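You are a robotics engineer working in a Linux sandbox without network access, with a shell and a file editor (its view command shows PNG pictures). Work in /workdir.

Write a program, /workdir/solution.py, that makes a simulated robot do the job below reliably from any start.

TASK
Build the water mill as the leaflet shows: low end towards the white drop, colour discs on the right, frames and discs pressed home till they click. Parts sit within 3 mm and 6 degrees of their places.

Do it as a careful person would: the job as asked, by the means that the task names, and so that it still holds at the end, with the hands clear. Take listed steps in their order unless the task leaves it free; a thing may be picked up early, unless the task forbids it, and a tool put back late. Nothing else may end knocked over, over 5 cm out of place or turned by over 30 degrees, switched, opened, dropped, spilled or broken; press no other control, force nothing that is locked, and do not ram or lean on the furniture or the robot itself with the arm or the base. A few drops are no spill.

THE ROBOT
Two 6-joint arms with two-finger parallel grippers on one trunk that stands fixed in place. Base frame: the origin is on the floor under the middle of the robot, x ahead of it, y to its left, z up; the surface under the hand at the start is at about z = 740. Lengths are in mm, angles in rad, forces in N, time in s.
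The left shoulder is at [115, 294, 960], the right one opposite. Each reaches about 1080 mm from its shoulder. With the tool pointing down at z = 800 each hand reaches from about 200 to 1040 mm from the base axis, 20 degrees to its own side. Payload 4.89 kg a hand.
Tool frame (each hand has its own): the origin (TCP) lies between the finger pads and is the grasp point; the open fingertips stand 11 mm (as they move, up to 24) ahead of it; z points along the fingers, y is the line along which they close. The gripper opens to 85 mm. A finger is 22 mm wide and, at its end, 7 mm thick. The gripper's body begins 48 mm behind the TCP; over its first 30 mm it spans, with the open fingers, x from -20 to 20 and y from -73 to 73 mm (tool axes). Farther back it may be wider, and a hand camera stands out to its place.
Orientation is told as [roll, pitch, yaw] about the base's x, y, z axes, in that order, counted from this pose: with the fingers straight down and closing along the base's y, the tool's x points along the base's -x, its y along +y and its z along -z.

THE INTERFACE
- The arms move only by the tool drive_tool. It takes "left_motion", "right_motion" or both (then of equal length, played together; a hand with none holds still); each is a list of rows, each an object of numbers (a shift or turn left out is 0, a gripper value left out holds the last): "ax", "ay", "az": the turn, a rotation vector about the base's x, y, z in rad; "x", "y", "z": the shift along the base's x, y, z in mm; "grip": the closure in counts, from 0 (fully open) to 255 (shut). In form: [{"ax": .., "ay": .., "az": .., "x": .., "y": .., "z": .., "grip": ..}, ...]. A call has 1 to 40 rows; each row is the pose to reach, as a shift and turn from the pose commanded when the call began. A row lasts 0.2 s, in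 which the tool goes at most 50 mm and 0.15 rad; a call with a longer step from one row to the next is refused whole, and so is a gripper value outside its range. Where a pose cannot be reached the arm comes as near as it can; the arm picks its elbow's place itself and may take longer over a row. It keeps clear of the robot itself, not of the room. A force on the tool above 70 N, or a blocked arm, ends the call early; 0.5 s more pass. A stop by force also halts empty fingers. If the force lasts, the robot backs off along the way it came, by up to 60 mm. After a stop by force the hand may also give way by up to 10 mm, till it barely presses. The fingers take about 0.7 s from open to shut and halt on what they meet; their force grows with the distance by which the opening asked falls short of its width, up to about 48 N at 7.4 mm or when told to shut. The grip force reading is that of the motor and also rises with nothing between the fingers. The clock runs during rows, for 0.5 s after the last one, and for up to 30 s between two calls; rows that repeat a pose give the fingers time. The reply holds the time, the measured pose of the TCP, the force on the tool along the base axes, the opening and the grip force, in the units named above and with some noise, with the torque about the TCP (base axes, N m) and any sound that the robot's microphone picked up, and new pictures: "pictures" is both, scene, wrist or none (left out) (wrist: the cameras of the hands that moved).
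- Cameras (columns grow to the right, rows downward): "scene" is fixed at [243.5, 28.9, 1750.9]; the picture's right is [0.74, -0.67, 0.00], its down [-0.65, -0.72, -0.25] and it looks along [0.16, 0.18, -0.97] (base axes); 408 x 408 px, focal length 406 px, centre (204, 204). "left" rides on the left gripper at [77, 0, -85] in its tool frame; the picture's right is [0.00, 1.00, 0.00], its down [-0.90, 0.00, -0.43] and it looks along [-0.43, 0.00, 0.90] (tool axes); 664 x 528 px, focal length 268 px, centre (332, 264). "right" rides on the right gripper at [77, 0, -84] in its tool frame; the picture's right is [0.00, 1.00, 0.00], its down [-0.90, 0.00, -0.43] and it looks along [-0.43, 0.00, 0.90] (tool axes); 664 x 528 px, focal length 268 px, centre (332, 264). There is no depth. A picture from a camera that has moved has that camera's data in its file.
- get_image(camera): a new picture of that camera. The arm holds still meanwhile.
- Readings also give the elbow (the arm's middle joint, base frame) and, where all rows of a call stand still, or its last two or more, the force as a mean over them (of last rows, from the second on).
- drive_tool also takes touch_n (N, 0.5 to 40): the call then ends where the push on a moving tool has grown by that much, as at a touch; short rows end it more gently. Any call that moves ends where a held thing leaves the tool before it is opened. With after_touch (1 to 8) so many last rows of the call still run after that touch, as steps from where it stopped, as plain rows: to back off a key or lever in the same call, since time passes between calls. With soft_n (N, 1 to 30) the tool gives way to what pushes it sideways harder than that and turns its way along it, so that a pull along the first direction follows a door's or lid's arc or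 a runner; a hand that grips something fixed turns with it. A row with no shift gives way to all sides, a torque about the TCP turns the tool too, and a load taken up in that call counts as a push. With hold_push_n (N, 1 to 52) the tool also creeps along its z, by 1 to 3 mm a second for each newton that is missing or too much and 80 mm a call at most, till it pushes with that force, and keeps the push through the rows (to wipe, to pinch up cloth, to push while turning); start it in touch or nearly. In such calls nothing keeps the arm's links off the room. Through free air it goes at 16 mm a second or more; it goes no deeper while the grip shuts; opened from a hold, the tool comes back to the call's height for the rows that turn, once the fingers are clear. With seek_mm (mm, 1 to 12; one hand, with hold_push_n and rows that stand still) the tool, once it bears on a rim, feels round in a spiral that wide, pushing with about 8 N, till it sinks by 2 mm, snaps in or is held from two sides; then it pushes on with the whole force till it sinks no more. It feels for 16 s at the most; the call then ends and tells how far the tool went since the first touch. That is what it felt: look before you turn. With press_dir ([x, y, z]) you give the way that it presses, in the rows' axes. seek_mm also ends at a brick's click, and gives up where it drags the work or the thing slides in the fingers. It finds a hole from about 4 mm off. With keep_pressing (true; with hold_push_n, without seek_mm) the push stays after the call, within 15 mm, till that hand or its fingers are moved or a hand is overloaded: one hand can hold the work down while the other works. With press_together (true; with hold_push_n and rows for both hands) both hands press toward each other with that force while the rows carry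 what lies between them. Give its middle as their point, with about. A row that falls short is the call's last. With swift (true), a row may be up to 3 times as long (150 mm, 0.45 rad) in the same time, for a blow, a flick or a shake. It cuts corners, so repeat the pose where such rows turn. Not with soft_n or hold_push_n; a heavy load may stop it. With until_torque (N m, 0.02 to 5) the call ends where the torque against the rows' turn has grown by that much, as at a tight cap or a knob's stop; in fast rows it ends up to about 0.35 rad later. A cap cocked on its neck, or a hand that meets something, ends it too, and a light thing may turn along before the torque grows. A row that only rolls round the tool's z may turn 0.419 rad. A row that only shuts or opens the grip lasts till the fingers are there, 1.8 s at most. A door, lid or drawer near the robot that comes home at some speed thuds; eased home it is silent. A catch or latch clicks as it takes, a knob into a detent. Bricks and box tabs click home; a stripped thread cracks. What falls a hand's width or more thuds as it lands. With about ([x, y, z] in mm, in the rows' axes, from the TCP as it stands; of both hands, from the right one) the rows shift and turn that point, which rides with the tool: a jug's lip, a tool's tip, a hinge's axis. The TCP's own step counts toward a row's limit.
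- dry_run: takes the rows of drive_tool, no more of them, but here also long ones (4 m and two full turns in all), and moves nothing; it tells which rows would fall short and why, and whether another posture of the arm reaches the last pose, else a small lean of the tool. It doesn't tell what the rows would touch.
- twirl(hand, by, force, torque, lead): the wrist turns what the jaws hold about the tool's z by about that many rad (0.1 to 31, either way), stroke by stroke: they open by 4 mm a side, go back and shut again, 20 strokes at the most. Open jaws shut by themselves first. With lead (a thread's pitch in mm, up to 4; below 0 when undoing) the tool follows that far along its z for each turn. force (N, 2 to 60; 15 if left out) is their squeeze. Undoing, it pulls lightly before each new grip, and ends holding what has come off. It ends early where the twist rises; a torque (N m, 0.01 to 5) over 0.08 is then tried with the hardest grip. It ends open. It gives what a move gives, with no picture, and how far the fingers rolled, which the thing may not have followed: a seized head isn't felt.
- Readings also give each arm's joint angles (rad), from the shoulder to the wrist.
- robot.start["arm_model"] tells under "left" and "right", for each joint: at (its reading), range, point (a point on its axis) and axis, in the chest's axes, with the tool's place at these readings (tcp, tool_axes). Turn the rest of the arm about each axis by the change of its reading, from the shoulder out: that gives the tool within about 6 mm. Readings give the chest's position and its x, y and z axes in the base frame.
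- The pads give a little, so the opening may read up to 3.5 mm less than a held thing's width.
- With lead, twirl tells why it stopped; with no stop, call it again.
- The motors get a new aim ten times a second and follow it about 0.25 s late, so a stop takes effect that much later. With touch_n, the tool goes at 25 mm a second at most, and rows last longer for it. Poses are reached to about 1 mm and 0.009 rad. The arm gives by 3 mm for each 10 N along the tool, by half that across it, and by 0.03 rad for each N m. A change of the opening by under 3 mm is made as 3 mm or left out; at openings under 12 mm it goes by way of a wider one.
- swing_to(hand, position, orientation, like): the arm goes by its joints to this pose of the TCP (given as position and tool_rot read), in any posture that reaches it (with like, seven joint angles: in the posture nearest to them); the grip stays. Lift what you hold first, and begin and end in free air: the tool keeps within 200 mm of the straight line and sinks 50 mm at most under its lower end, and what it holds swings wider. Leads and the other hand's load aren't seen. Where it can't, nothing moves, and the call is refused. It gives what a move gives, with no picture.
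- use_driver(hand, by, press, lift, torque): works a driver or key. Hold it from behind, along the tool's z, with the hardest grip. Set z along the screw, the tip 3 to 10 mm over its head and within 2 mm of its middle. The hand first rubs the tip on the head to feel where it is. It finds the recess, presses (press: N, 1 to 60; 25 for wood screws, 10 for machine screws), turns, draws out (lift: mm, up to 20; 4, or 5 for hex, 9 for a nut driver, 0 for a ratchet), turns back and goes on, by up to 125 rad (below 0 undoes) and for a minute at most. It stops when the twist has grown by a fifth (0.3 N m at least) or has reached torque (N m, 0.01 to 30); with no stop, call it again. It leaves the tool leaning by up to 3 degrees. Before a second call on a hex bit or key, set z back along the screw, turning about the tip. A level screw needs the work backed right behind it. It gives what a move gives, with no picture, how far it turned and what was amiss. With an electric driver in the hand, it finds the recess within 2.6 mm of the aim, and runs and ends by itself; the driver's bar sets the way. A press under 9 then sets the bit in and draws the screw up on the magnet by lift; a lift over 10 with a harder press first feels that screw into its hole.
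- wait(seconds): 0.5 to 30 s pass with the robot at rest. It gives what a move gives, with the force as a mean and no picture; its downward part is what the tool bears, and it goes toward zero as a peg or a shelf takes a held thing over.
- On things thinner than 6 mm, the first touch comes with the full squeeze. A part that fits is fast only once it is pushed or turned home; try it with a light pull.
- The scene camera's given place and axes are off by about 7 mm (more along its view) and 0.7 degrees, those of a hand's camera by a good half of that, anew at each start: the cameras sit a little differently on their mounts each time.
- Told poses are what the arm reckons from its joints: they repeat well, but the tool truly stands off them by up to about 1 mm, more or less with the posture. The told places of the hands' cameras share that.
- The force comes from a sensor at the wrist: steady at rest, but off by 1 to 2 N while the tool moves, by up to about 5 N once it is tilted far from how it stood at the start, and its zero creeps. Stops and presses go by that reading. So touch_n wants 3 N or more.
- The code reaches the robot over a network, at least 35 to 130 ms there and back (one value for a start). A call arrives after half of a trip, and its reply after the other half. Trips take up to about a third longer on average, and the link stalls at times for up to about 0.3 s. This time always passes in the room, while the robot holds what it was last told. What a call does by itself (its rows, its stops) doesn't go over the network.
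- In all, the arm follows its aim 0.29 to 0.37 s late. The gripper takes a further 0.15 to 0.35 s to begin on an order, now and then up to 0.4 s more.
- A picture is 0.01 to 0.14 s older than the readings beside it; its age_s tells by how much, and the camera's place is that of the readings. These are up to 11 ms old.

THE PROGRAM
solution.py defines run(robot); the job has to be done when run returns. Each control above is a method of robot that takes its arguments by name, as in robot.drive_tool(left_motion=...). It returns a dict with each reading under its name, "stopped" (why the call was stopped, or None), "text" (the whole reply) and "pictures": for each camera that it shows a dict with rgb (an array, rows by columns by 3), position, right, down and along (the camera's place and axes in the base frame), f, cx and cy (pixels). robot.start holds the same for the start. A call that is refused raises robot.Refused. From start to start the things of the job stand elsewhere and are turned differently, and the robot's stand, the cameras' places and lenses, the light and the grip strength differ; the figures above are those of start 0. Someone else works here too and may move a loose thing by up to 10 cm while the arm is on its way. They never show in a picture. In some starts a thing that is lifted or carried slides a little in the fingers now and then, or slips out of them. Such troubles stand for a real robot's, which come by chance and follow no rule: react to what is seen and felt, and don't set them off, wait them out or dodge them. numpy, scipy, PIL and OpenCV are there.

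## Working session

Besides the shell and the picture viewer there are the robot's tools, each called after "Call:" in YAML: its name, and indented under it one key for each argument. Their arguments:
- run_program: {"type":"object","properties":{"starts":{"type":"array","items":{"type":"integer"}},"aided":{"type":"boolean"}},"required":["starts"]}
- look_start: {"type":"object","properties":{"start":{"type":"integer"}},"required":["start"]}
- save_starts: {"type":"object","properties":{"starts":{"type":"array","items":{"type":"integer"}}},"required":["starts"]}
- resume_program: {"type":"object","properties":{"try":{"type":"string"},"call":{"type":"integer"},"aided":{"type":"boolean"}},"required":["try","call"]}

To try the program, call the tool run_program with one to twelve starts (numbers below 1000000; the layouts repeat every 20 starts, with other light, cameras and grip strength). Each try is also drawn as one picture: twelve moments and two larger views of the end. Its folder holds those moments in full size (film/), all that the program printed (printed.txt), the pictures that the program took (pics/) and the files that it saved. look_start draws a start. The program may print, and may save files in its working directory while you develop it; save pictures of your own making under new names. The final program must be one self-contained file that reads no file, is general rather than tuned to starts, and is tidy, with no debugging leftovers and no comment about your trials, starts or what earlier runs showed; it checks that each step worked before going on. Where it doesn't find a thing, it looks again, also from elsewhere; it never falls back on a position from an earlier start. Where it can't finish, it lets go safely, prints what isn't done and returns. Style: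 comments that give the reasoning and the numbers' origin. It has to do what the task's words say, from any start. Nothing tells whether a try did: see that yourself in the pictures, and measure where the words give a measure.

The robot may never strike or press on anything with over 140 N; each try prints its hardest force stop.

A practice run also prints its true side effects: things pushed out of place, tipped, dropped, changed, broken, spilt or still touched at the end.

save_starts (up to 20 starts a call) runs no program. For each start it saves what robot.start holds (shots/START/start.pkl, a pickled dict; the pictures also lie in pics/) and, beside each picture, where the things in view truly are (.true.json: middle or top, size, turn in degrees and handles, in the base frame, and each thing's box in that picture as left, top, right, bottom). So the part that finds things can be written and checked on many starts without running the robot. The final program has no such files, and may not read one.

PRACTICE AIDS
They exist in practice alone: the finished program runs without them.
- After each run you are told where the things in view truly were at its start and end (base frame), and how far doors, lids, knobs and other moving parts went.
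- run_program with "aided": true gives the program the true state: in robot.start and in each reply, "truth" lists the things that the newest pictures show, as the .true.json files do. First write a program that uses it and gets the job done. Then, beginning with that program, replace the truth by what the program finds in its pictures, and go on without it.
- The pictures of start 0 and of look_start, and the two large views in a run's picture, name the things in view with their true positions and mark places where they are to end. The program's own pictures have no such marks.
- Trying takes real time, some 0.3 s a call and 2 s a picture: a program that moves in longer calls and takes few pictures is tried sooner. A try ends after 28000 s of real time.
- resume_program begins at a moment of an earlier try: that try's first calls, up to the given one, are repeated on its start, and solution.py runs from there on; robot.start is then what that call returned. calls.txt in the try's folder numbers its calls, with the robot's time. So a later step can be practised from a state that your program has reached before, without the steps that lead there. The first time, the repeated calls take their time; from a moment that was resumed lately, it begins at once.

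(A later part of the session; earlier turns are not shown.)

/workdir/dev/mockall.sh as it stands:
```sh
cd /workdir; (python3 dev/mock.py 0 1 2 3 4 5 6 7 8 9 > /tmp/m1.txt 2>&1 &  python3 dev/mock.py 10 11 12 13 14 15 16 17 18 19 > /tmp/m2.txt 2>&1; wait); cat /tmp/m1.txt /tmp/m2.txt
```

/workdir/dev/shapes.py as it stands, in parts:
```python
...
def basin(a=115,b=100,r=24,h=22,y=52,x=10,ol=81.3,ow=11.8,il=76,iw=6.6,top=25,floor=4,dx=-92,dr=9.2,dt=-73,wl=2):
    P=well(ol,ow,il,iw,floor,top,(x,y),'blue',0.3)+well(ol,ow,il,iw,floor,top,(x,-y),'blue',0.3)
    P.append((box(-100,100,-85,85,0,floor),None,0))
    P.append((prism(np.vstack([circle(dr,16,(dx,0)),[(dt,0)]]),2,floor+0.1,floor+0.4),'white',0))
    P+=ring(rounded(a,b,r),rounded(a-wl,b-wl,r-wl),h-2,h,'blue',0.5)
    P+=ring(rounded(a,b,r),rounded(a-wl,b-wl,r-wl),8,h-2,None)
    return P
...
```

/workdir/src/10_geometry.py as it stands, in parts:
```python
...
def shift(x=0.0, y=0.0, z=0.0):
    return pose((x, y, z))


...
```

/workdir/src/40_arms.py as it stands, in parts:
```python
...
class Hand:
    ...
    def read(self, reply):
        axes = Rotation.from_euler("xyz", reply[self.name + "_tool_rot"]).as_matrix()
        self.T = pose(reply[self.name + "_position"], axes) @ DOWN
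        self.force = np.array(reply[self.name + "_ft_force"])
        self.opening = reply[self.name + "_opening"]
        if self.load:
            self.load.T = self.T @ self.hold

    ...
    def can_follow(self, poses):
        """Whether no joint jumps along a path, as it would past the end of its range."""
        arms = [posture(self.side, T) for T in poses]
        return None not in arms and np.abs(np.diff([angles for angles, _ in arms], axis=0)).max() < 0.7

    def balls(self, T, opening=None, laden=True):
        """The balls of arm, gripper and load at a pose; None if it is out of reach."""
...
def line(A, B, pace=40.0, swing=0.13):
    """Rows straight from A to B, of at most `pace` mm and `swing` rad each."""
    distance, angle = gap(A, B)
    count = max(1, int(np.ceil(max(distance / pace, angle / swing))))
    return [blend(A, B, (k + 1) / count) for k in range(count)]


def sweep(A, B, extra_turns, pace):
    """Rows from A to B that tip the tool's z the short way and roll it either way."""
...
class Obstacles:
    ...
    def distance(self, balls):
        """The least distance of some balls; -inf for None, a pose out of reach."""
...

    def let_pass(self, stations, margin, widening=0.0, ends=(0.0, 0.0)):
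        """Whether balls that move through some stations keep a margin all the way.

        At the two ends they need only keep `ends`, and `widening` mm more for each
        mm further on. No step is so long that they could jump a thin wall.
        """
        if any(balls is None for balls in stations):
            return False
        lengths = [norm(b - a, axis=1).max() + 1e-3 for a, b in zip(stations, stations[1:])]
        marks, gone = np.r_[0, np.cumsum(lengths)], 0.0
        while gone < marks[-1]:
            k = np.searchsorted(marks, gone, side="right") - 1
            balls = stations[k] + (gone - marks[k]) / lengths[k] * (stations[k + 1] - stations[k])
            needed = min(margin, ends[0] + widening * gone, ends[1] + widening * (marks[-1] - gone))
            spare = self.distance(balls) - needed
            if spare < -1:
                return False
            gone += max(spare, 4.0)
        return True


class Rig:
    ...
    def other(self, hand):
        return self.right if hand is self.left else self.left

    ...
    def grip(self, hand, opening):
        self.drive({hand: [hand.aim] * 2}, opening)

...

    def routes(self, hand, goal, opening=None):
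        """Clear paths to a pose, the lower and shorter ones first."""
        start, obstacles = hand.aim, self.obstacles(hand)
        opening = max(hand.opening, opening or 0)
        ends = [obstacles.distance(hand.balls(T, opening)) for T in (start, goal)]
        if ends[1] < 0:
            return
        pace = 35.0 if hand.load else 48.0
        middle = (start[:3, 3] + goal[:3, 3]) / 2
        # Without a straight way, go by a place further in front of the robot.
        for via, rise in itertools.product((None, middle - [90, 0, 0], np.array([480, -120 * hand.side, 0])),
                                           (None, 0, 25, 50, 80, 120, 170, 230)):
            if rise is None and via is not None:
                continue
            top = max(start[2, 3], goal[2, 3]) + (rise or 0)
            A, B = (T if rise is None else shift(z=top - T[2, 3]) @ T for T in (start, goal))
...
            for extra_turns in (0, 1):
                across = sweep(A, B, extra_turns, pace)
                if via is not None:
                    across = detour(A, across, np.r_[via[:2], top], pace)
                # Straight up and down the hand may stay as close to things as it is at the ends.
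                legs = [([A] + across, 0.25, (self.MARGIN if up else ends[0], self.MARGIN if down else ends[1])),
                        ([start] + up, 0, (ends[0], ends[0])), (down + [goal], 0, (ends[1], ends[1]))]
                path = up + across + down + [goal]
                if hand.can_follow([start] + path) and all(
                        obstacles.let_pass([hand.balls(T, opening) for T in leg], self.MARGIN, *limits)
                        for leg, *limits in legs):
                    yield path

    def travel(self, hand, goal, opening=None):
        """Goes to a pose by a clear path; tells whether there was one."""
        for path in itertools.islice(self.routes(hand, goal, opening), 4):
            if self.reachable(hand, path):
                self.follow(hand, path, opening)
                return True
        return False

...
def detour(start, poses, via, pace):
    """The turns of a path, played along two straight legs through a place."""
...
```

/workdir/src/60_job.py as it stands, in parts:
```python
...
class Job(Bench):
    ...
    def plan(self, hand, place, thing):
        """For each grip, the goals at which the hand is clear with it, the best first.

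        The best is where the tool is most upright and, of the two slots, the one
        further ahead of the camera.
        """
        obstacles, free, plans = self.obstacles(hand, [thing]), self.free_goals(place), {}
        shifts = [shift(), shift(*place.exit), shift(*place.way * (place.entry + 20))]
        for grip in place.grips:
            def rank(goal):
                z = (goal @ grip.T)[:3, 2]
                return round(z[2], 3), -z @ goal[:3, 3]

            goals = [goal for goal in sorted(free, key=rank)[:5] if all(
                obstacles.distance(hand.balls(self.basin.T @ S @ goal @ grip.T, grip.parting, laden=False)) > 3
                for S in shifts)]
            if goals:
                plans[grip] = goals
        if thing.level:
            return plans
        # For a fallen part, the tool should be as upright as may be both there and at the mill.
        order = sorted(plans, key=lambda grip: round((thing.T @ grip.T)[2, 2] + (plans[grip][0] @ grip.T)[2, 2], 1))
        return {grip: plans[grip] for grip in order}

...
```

```bash
cd /workdir && python3 - <<'E'
def sub(s,a,b,n=1):
    assert s.count(a)>=1,a
    return s.replace(a,b) if n==0 else s.replace(a,b,n)
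s=open('src/40_arms.py').read()
a=s.index('    def routes(self'); b=s.index('    def travel(')
s=s[:a]+'''    def routes(self, hand, goal, opening=None):
        """Clear paths to a pose that go up, across and down; the lower and straighter ones first."""
        start, obstacles = hand.aim, self.obstacles(hand)
        opening, pace = max(hand.opening, opening or 0), 35.0 if hand.load else 48.0

        def room(T):
            return obstacles.distance(hand.balls(T, opening))

        def passes(poses, *limits):
            return obstacles.let_pass([hand.balls(T, opening) for T in poses], *limits)

        if room(goal) < 0:
            return
        # Straight up and down, the hand may stay as close to things as it is at the ends.
        close = min(room(start), 3), min(room(goal), 3)
        levels = [(start, goal)]
        for rise in (0, 15, 30, 45, 60, 80, 100, 125, 150, 180, 230):
            top = max(start[2, 3], goal[2, 3]) + rise
            A, B = (shift(z=top - T[2, 3]) @ T for T in (start, goal))
            if passes([start] + line(start, A), close[0]) and passes([B] + line(B, goal), close[1]):
                levels.append((A, B))
        # Without a straight way, go by a place nearer to the robot.
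        middle = (start[:2, 3] + goal[:2, 3]) / 2
        for via, (A, B), extra_turns in itertools.product(
                (None, middle - [90, 0], (480, -120 * hand.side), (380, -250 * hand.side)), levels, (0, 1)):
            across = sweep(A, B, extra_turns, pace)
            if via is not None:
                across = detour(A, across, np.r_[via, max(A[2, 3], B[2, 3])], pace)
            # The arm lags by a row or two, so it waits at the corners.
            up = line(start, A, pace) + [A, A] if A[2, 3] > start[2, 3] + 1 else []
            down = [B, B] + line(B, goal, pace) if B[2, 3] > goal[2, 3] + 1 else []
            path = up + across + down + [goal]
            if passes([A] + across, self.MARGIN, (room(A), room(B))) and hand.can_follow([start] + path):
                yield path

'''+s[b:]
s=sub(s,'''    def let_pass(self, stations, margin, widening=0.0, ends=(0.0, 0.0)):
        """Whether balls that move through some stations keep a margin all the way.

        At the two ends they need only keep `ends`, and `widening` mm more for each
        mm further on. No step is so long that they could jump a thin wall.
        """''','''    def let_pass(self, stations, margin, ends=(np.inf, np.inf)):
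        """Whether balls that move through some stations keep a margin all the way.

        At the two ends they need only keep `ends`, and a quarter more for each mm
        further on. No step is so long that they could jump a thin wall.
        """''')
s=sub(s,"ends[0] + widening * gone, ends[1] + widening * (marks[-1] - gone))","ends[0] + gone / 4, ends[1] + (marks[-1] - gone) / 4)")
open('src/40_arms.py','w').write(s)
s=open('src/60_job.py').read()
s=sub(s,'''        The best is where the tool is most upright and, of the two slots, the one
        further ahead of the camera.
''','''        The best is where the tool is most upright and, of the two slots, the one
        further from the rack: so no frame has to be carried over the other.
''')
s=sub(s,'''                z = (goal @ grip.T)[:3, 2]
                return round(z[2], 3), -z @ goal[:3, 3]
''','''                return round((goal @ grip.T)[2, 2], 3), (self.basin.T @ goal)[1, 3]
''')
open('src/60_job.py','w').write(s)
E
sh dev/mockall.sh
```

```text
0 | g0 h75|g0 h75|g0 h183|g0 h203|g0 h163 l40 r40|g0 h218 l40 r40|g0 h202|g0 h244|g0 h298|v3 853 9s
1 | g0 h99|g0 h84|g0 h183|g1 h189|g5 h52 l32 r40|g2 h138 l40 r40|g0 h432|g0 h244|g0 h298|v3 929 11s
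2 | g0 h75|g0 h75|g0 h183|g0 h203|g0 h163 l40 r40|g0 h218 l40 r40|g0 h202|g0 h244|g0 h298|v3 863 9s
3 | g0 h75|g0 h75|g0 h183|g0 h188|g1 h163 l40 r40|g0 h218 l40 r40|g0 h217|g0 h244|g0 h298|v3 869 8s
4 | g0 h75|g0 h75|g0 h183|g0 h203|g3 h187 l32 r40|g0 h218 l32 r40|g0 h202|g0 h244|g0 h298|v3 853 9s
5 | g0 h75|g2 h75|g0 h183|g0 h203|g3 h188 l32 r40|g0 h218 l32 r40|g0 h202|g0 h244|g2 h298|v3 857 8s
6 | g0 h75|g2 h75|g0 h113|g3 h208|g0 h143 l32 r40|g0 h218 l32 r40|g0 h202|g0 h244|g0 h298|v3 828 9s
7 | g0 h75|g0 h75|g0 h163|g0 h188|g0 h163 l40 r40|g2 h218 l40 r32|g0 h217|g0 h244|g0 h298|v3 887 11s
8 | g0 h195|g2 h75|g0 h183|g0 h203|g3 h188 l40 r40|g1 h218 l32 r40|g1 h432|g0 h244|g0 h298|v3 906 11s
9 | g0 h75|g0 h75|g0 h163|g0 h203|g0 h163 l40 r40|g0 h218 l40 r32|g0 h202|g0 h244|g0 h298|v3 865 8s
10 | g0 h75|g0 h75|g0 h163|g0 h203|g0 h163 l40 r40|g0 h218 l40 r40|g0 h217|g0 h244|g0 h298|v3 852 10s
11 | g0 h75|g0 h75|g0 h183|g0 h203|g0 h162 l40 r40|g0 h218 l40 r32|g0 h217|g0 h244|g0 h298|v3 869 9s
12 | g0 h75|g0 h75|g0 h163|g0 h188|g0 h143 l40 r40|g0 h218 l40 r32|g0 h217|g0 h244|g0 h298|v3 852 8s
13 | g0 h75|g0 h75|g0 h163|g0 h188|g0 h163 l40 r25|g0 h218 l40 r40|g0 h202|g0 h244|g0 h298|v3 856 7s
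14 | g0 h75|g0 h75|g0 h163|g0 h188|g0 h143 l40 r32|g0 h218 l40 r40|g0 h217|g0 h244|g0 h298|v3 870 6s
15 | g0 h75|g0 h75|g0 h163|g0 h188|g0 h188 l40 r32|g0 h218 l40 r40|g0 h202|g0 h244|g0 h298|v3 856 10s
16 | g0 h75|g0 h75|g0 h183|g0 h203|g0 h188 l40 r40|g0 h218 l32 r40|g0 h202|g0 h244|g0 h298|v3 857 9s
17 | g0 h75|g0 h75|g0 h183|g0 h203|none spare turned none spare turned g16 h188 l40 r32|g4 h218 l40 r40|g0 h217|g0 h244|g0 h298|v3 1028 15s
18 | g0 h75|g0 h75|g0 h163|g0 h188|g0 h143 l32 r40|g0 h218 l32 r40|g0 h217|g0 h244|g0 h298|v3 859 7s
19 | g0 h75|g0 h75|g0 h183|g0 h203|g0 h163 l40 r40|g6 h218 l40 r40|g0 h217|g0 h244|g0 h298|v3 881 7s
```

```bash
cd /workdir && ls && wc -l src/*.py dev/*.py
```

```text
all.txt
dev
m.png
m1.png
pics
runs
shots
solution.py
src
start0
   119 src/10_geometry.py
   245 src/20_shapes.py
   416 src/30_vision.py
   378 src/40_arms.py
   348 src/50_bench.py
   131 src/55_grips.py
   359 src/60_job.py
    81 dev/base.py
    11 dev/build.py
    24 dev/col.py
    16 dev/cstat.py
    12 dev/e1.py
    39 dev/e2.py
    34 dev/e3.py
    38 dev/e4.py
   125 dev/eng.py
    20 dev/fit1.py
    15 dev/fit2.py
    18 dev/fit3.py
    20 dev/fit4.py
    87 dev/hooks.py
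    58 dev/lib.py
    64 dev/mock.py
    11 dev/mont.py
    27 dev/ortho.py
    59 dev/shapefit.py
    43 dev/shapes.py
    10 dev/show.py
    16 dev/t1.py
    12 dev/t2.py
     9 dev/t3.py
    14 dev/t4.py
    11 dev/t5.py
    12 dev/t6.py
    12 dev/t7.py
    19 dev/x1.py
    14 dev/x2.py
     6 dev/x3.py
    14 dev/x4.py
    40 dev/x5.py
     7 dev/x6.py
  2994 total
```

```bash
cd /workdir && cat src/10_geometry.py src/20_shapes.py
```

```text
"""Builds the toy water mill in the order of its leaflet.

Every part is found by fitting a model of its edges to the pictures of a hand
camera. A held part and the place where it goes are fitted in the same picture,
so that the errors of the camera's mount and of the arm cancel. Lengths are in
mm, angles in rad unless a name or a call says degrees, and poses are 4 x 4
matrices in the base frame.
"""
import itertools

import cv2
import numpy as np
from numpy.linalg import inv, norm
from scipy.spatial import ConvexHull, cKDTree
from scipy.spatial.transform import Rotation

UP = np.array([0.0, 0.0, 1.0])
TABLE = 740.0           # height of the table, from the robot's description
TRAY_FLOOR = TABLE + 5  # the trays' floors are 5 mm thick


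class Trouble(Exception):
    """A step did not work; the message says what was seen or felt."""


# ------------------------------------------------------------------ geometry

def unit(v):
    v = np.asarray(v, float)
    return v / np.maximum(norm(v, axis=-1, keepdims=True), 1e-12)


def pose(place=(0, 0, 0), axes=None):
    T = np.eye(4)
    T[:3, 3] = place
    if axes is not None:
        T[:3, :3] = axes
    return T


def turn(vector):
    return Rotation.from_rotvec(vector).as_matrix()


def turn_of(axes):
    return Rotation.from_matrix(axes).as_rotvec()


def shift(x=0.0, y=0.0, z=0.0):
    return pose((x, y, z))


def spun(axis, degrees):
    """The pose that turns about the axis "x", "y" or "z"."""
    return pose(axes=Rotation.from_euler(axis, degrees, degrees=True).as_matrix())


def step(x):
    """The pose made of a shift x[:3] and a rotation vector x[3:]."""
    return pose(x[:3], turn(x[3:]))


def apply(T, points):
    return np.asarray(points, float) @ T[:3, :3].T + T[:3, 3]


def gap(A, B):
    """Distance and angle between two poses."""
    return norm(A[:3, 3] - B[:3, 3]), norm(turn_of(A[:3, :3] @ B[:3, :3].T))


def heading(T):
    """Direction of a pose's x axis on the table, in degrees."""
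    return np.degrees(np.arctan2(T[1, 0], T[0, 0]))


def levelled(T):
    """The upright pose with the same place and heading."""
    return shift(*T[:3, 3]) @ spun("z", heading(T))


def box(x0, x1, y0, y1, z0, z1):
    return np.array(list(itertools.product((x0, x1), (y0, y1), (z0, z1))), float)


def prism(outline, axis, low, high):
    outline = np.asarray(outline, float)
    return np.vstack([np.insert(outline, axis, end, axis=1) for end in (low, high)])


def circle(radius, sides, centre=(0, 0)):
    """A polygon whose sides stray equally to both sides of the circle."""
    t = np.arange(sides) * 2 * np.pi / sides
    return np.c_[np.cos(t), np.sin(t)] * radius * (1 + (np.pi / sides) ** 2 / 4) + centre


def rounded(half_x, half_y, radius):
    """A rectangle with round corners."""
    corners = [(1, 1), (-1, 1), (-1, -1), (1, -1)]
    return np.array([(sx * (half_x - radius) + radius * np.cos(t),
                      sy * (half_y - radius) + radius * np.sin(t))
                     for k, (sx, sy) in enumerate(corners)
                     for t in (k + np.linspace(0, 1, 5)) * np.pi / 2])


def spread(points, count):
    """Some of the points, as far from each other as may be."""
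    chosen, distances = [], norm(points - points.mean(0), axis=1)
    for _ in range(count):
        chosen.append(points[distances.argmax()])
        distances = np.minimum(distances, norm(points - chosen[-1], axis=1))
    return np.array(chosen)


def faces(corners):
    """Planes (outward normal, offset) of the convex hull of some points."""
    return np.unique(ConvexHull(corners).equations.round(5), axis=0)


# -------------------------------------------------------------------- shapes

class Shape:
    """A solid made of convex pieces, with points sampled along its edges.

    A piece is (corners, colour, radius of its edges); one without a radius hides
    what is behind it, but its edges are not looked for. `blocks` are a few convex
    hulls that cover the solid, for keeping the arms clear of it. Only a shape
    with a main `colour` can be searched for. A round one has an `axis` (0 to 2).
    """

    def __init__(self, name, pieces, colour=None, blocks=None, spacing=2.5, axis=None):
        self.name, self.colour, self.axis = name, colour, axis
        self.pieces = [corners for corners, _, _ in pieces]
        self.planes = [faces(corners) for corners in self.pieces]
        self.tints = np.array([tint for _, tint, _ in pieces] + ["nothing"])
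        self.centres = np.array([corners.mean(0) for corners in self.pieces])
        self.radii = np.array([norm(c - c.mean(0), axis=1).max() for c in self.pieces])
        self.blocks = [faces(corners) for corners in blocks] if blocks else self.planes
        self.corners = np.vstack(self.pieces)
        self.middle = (self.corners.min(0) + self.corners.max(0)) / 2
        self.radius = norm(self.corners - self.middle, axis=1).max()
        if colour:
            self._sample_edges(pieces, spacing)
            self._sample_inside([c for c, tint, radius in pieces if tint == colour and radius is not None])
            self.skin = spread(np.vstack([self.corners, self.points]), 70)
            # What makes up its patch of colour in a picture: all but a wheel's axle.
            self.patch_tints = (colour, "white") if colour == "pie" else (colour,)
            patch = [c for c, tint, _ in pieces if tint in self.patch_tints]
            self.patch_points = spread(np.vstack(patch + [self.inside]), 40)

    def _sample_edges(self, pieces, spacing):
        rows, colours = [], []
        for k, (corners, colour, radius) in enumerate(pieces):
            if radius is None:
                continue
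            hull = ConvexHull(corners)
            for i, j in itertools.product(range(len(hull.simplices)), range(3)):
                other = hull.neighbors[i, j]
                n1, n2 = hull.equations[i, :3], hull.equations[other, :3]
                if other < i or n1 @ n2 > 0.9999:
                    continue
                a, b = corners[np.delete(hull.simplices[i], j)]
                count = max(1, int(norm(b - a) / spacing))
                for t in (np.arange(count) + 0.5) / count:
                    rows.append(np.r_[a + t * (b - a), unit(b - a), n1, n2,
                                      radius * (n1 @ n2 < 0.85), k])
                    colours.append(colour)
        rows = np.array(rows)
        points, n1, n2, radius = rows[:, :3], rows[:, 6:9], rows[:, 9:12], rows[:, 12:13]
        cosine = (n1 * n2).sum(1, keepdims=True)
        # An edge where two pieces join is no edge of the solid.
        real = np.ones(len(rows), bool)
        for a, b in ((n1, n2), (n2, n1)):
            probe = points + 0.15 * a - 0.1 * unit(b - cosine * a)
            for k, planes in enumerate(self.planes):
                inside = (probe @ planes[:, :3].T + planes[:, 3] < 0).all(1)
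                real &= ~inside | (rows[:, 13] == k)
        # A rounded edge is kept as the axis of its rounding.
        self.points = (points - radius * (n1 + n2) / (1 + cosine))[real]
        self.tangents, self.n1, self.n2 = rows[real, 3:6], n1[real], n2[real]
        self.rounding, self.colours = radius[real], np.array(colours)[real]

    def _sample_inside(self, pieces):
        """Points in the solid's main colour, most of them close to its edges."""
        rng = np.random.default_rng(0)
        near_edges = (self.points - 0.7 * unit(self.n1 + self.n2))[self.colours == self.colour]
        corners = np.vstack(pieces)
        between = corners[rng.integers(len(corners), size=(2000, 2))]
        share = rng.random((2000, 1))
        between = between[:, 0] * share + between[:, 1] * (1 - share)
        solid = np.any([(between @ p[:, :3].T + p[:, 3] < 0).all(1) for p in self.planes], axis=0)
        self.inside = np.vstack([rng.permutation(near_edges)[:70], between[solid][:30]])

    def depth(self, eye, rays, shrink=0.0):
        """For each ray the t at which eye + t * ray first meets the solid, and its colour there."""
        first, piece = np.full(len(rays), np.inf), np.full(len(rays), -1)
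        towards = self.centres - eye
        miss = (towards ** 2).sum(1) - (unit(rays) @ towards.T) ** 2
        near = miss < self.radii ** 2
        for k in np.flatnonzero(near.any(0)):
            planes, i = self.planes[k], np.flatnonzero(near[:, k])
            slope = rays[i] @ planes[:, :3].T
            with np.errstate(divide="ignore", invalid="ignore"):
                t = -(planes[:, :3] @ eye + planes[:, 3] + shrink) / slope
            enter = np.where(slope < 0, t, 0).max(1)
            leave = np.where(slope >= 0, t, np.inf).min(1)
            hit = (enter < leave) & (enter < first[i])
            first[i[hit]], piece[i[hit]] = enter[hit], k
        return first, self.tints[piece]


def ring(outer, inner, low, high, colour, radius):
    """The pieces of a wall between two outlines."""
    return [(prism([outer[i - 1], outer[i], inner[i], inner[i - 1]], 2, low, high), colour, radius)
            for i in range(len(outer))]


def well(centre, outer, inner, low, high, colour):
    """The four walls round a rectangular hole, given by half sizes."""
    (a, b), (c, d) = outer, inner
    walls = [box(-a, a, -b, -d, low, high), box(-a, a, d, b, low, high),
             box(-a, -c, -d, d, low, high), box(c, a, -d, d, low, high)]
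    return [(wall + [*centre, 0], colour, 0.3) for wall in walls]


def pan(half_x, half_y, wall, floor, top):
    """Blocks for a floor with a rim; the floor's lies 1.5 mm low, for fingers to work close to it."""
    walls = well((0, 0), (half_x, half_y), (half_x - wall, half_y - wall), 0, top, None)
    return [corners for corners, _, _ in walls] + [box(-half_x, half_x, -half_y, half_y, 0, floor - 1.5)]


# The sizes below were measured on the parts, by fitting these models to close
# pictures from several sides. The mill's axes are the basin's: x runs from the
# white drop to the high end, so "right", seen from the drop, is -y.
SLOT_X, SLOT_Y = 12.0, 52.0         # middles of the two slots
BASIN_FLOOR, SLOT_FLOOR, SLOT_TOP = 3.0, 8.0, 25.0
DROP_X = -88.0                      # middle of the white drop
FRAME_TOP = 160.0
NOTCHES = [(-52.0, 62.6, 85.0), (18.0, 138.0, FRAME_TOP)]   # x, floor, top; lower one first
RACK_Y = (-28.5, 28.5)
PIN_X, PIN_TOP = 55.0, 174.0
WHEEL_RADIUS, WHEEL_HALF = 38.0, 22.4
AXLE_RADIUS, LONG_END, SHORT_END = 5.0, -78.0, 60.0
DISC_RADIUS, DISC_THICK, DISC_BORE = 24.0, 16.0, 13.0
HOLE_X, COLLAR_X, COLLAR_TOP = 35.0, -25.0, 55.7            # in the bridge
HOPPER_TOP, HOPPER_NECK = 72.0, 17.4
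STRAINER_SEAT, TAB_TOP = 56.0, 36.0                         # in the hopper; of the strainer


def basin_shape():
    pieces = [(prism(rounded(113, 98, 23), 2, 0, BASIN_FLOOR), "blue", None)]
    for y in (-SLOT_Y, SLOT_Y):
        pieces += well((SLOT_X, y), (80.8, 11.6), (75.5, 6.4), BASIN_FLOOR, SLOT_TOP, "blue")
    drop = np.vstack([circle(9.2, 16, (-90, 0)), [(-70.3, 0)]])
    pieces.append((prism(drop, 2, BASIN_FLOOR + 0.1, BASIN_FLOOR + 0.4), "white", 0))
    outer, inner = rounded(115, 100, 25), rounded(113, 98, 23)
    pieces += ring(outer, inner, 19, 21, "blue", 0.5) + ring(outer, inner, BASIN_FLOOR, 19, "blue", None)
    blocks = [box(SLOT_X - 81, SLOT_X + 81, y - 12, y + 12, 0, SLOT_TOP) for y in (-SLOT_Y, SLOT_Y)]
    return Shape("basin", pieces, "blue", blocks + pan(115, 100, 8, BASIN_FLOOR, 21))


def frame_pieces():
    """Origin in the middle of the foot, low end at -x; cut into upright strips."""
    (low_x, low_floor, low), (high_x, high_floor, top) = NOTCHES
    half, bevel = 5.7, 3.6
    a, b, c, d = low_x - half, low_x + half, high_x - half, high_x + half
    strips = [[(-75, low - 4), (-71, low), (a - bevel, low), (a, low - bevel)],
              [(a, low_floor), (b, low_floor)],
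              [(b, low - bevel), (b + bevel, low), (-30, low)],
              [(-30, low), (-14, 110)],
              [(-14, top - 2.5), (-11.5, top), (c - bevel, top), (c, top - bevel)],
              [(c, high_floor), (d, high_floor)],
              [(d, top - bevel), (d + bevel, top), (72.5, top), (75, top - 2.5)]]
    pieces = [(prism([(s[0][0], 0), *s, (s[-1][0], 0)], 1, -6, 6), "green", 0.8) for s in strips]
    return pieces + [(prism(circle(3.8, 16, (PIN_X, 0)), 2, top - 1, PIN_TOP), "green", 1.5)]


def wheel_shape():
    """Origin in the middle, the axle along y with its long end at -y."""
    plate, inner = circle(WHEEL_RADIUS, 48), WHEEL_HALF - 3.2
    hub, axle = prism(circle(8, 24), 1, -45, 45), prism(circle(AXLE_RADIUS, 24), 1, LONG_END, SHORT_END)
    pieces = [(prism(plate, 1, -WHEEL_HALF, -inner), "red", 0.5),
              (prism(plate, 1, inner, WHEEL_HALF), "red", 0.5),
              (prism(circle(WHEEL_RADIUS - 4, 16), 1, 0.5 - inner, inner - 0.5), "red", None),
              (hub, "red", 0.5), (axle, "white", 0.8)]
    blocks = [prism(circle(WHEEL_RADIUS, 12), 1, -WHEEL_HALF, WHEEL_HALF),
              box(-8, 8, LONG_END, SHORT_END, -8, 8)]
    return Shape("wheel", pieces, "red", blocks, spacing=2.0, axis=1)


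def disc_shape():
    """Origin in the middle of the back, the coloured face towards +z."""
    pieces = [(prism(circle(DISC_RADIUS, 48), 2, 0, DISC_THICK), "white", 0.8),
              (prism(circle(22, 48), 2, DISC_THICK + 0.2, DISC_THICK + 0.3), "pie", 0)]
    return Shape("disc", pieces, "pie", [prism(circle(DISC_RADIUS, 24), 2, 0, DISC_THICK)], axis=2)


def bridge_shape():
    """Origin between the soles of the rails, the deck towards -x."""
    pieces = [(box(-47, 7, -62, 62, 35.5, 41.5), "yellow", 0.3)]
    for y in (-SLOT_Y, SLOT_Y):
        pieces.append((box(-37, 47, y - 10, y + 10, 0, 18), "yellow", 0.4))
        pieces.append((prism([(-37, 18), (28, 18), (7, 35.5), (-37, 35.5)], 1, y - 5, y + 5), "yellow", None))
    pieces += well((COLLAR_X, 0), (17, 17), (10.7, 10.7), 41.5, COLLAR_TOP, "yellow")
    return Shape("bridge", pieces, "yellow", spacing=2.0)


def hopper_shape():
    """Origin at the end of the spout, the long side along y. Its inner edges show poorly."""
    rim, skin, inner = (rounded(28 - depth, 50 - depth, 5 - depth) for depth in (0, 0.3, 2))
    funnel = np.vstack([np.insert(rim, 2, 54, axis=1), np.insert(rounded(11.5, 10.6, 1), 2, HOPPER_NECK, axis=1)])
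    pieces = ring(rim, skin, 54, HOPPER_TOP, "orange", 1) + ring(skin, inner, 54, HOPPER_TOP, "orange", None)
    spout = box(-10, 10, -10, 10, 0, HOPPER_NECK)
    pieces += [(funnel, "orange", 0), (spout, "orange", None)]
    walls = [corners for corners, _, _ in well((0, 0), (28, 50), (26, 48), 54, HOPPER_TOP, "orange")]
    return Shape("hopper", pieces, "orange", walls + [funnel, spout], spacing=2.0)


def strainer_shape():
    """Origin under the middle of the plate, the long side along y."""
    plate, tab = prism(rounded(24.5, 46.5, 4), 2, 0, 4), box(-13, 13, -7, 7, 4, TAB_TOP)
    holes = [(prism(circle(2, 8, centre), 2, 4.16, 4.2), "hole", 0)
             for centre in itertools.product((-15, -5, 5, 15), (-38, -27, -16, 16, 27, 38))]
    return Shape("strainer", [(plate, "white", 0.3), (tab, "white", None)] + holes, "white", [plate, tab], spacing=2.0)


def tray_shape():
    outer, inner = rounded(150, 128, 12), rounded(145, 123, 7)
    pieces = ring(outer, inner, 0, 18, "wood", 1.5) + [(prism(inner, 2, 0, 5), "wood", None)]
    return Shape("tray", pieces, "wood", pan(155, 132, 10, 5, 19), spacing=6.0)


BASIN, TRAY, FRAME = basin_shape(), tray_shape(), Shape("frame", frame_pieces(), "green")
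WHEEL, DISC, BRIDGE = wheel_shape(), disc_shape(), bridge_shape()
HOPPER, STRAINER = hopper_shape(), strainer_shape()

# The wooden stands on the trays, each in the axes of what it holds.
RACK = Shape("rack", [(box(-84, 84, -49, 49, -4, 16), "wood", None)])
CHOCKS = Shape("chocks", [(box(-24, 24, -30, 30, -42, -33), "wood", None)])
SOCKET = Shape("socket", [(box(-20, 20, -20, 20, -3, 16), "wood", None)])
# In the rack one frame hides the other, so they are sought as one.
FRAME_PAIR = Shape("frames", [(corners + [0, y, 0], *rest) for y in RACK_Y for corners, *rest in frame_pieces()]
                   + [(RACK.corners, "wood", None)], "green")


class Thing:
    """A shape at a pose T; `level` tells that it is known to stand as it should."""

    def __init__(self, shape, T, level=True):
        self.shape, self.T, self.level = shape, T, level

    @property
    def place(self):
        return self.T[:3, 3]

    @property
    def middle(self):
        return apply(self.T, self.shape.middle)

    def blocks(self):
        back = inv(self.T)
        return [planes @ back for planes in self.shape.blocks]
```

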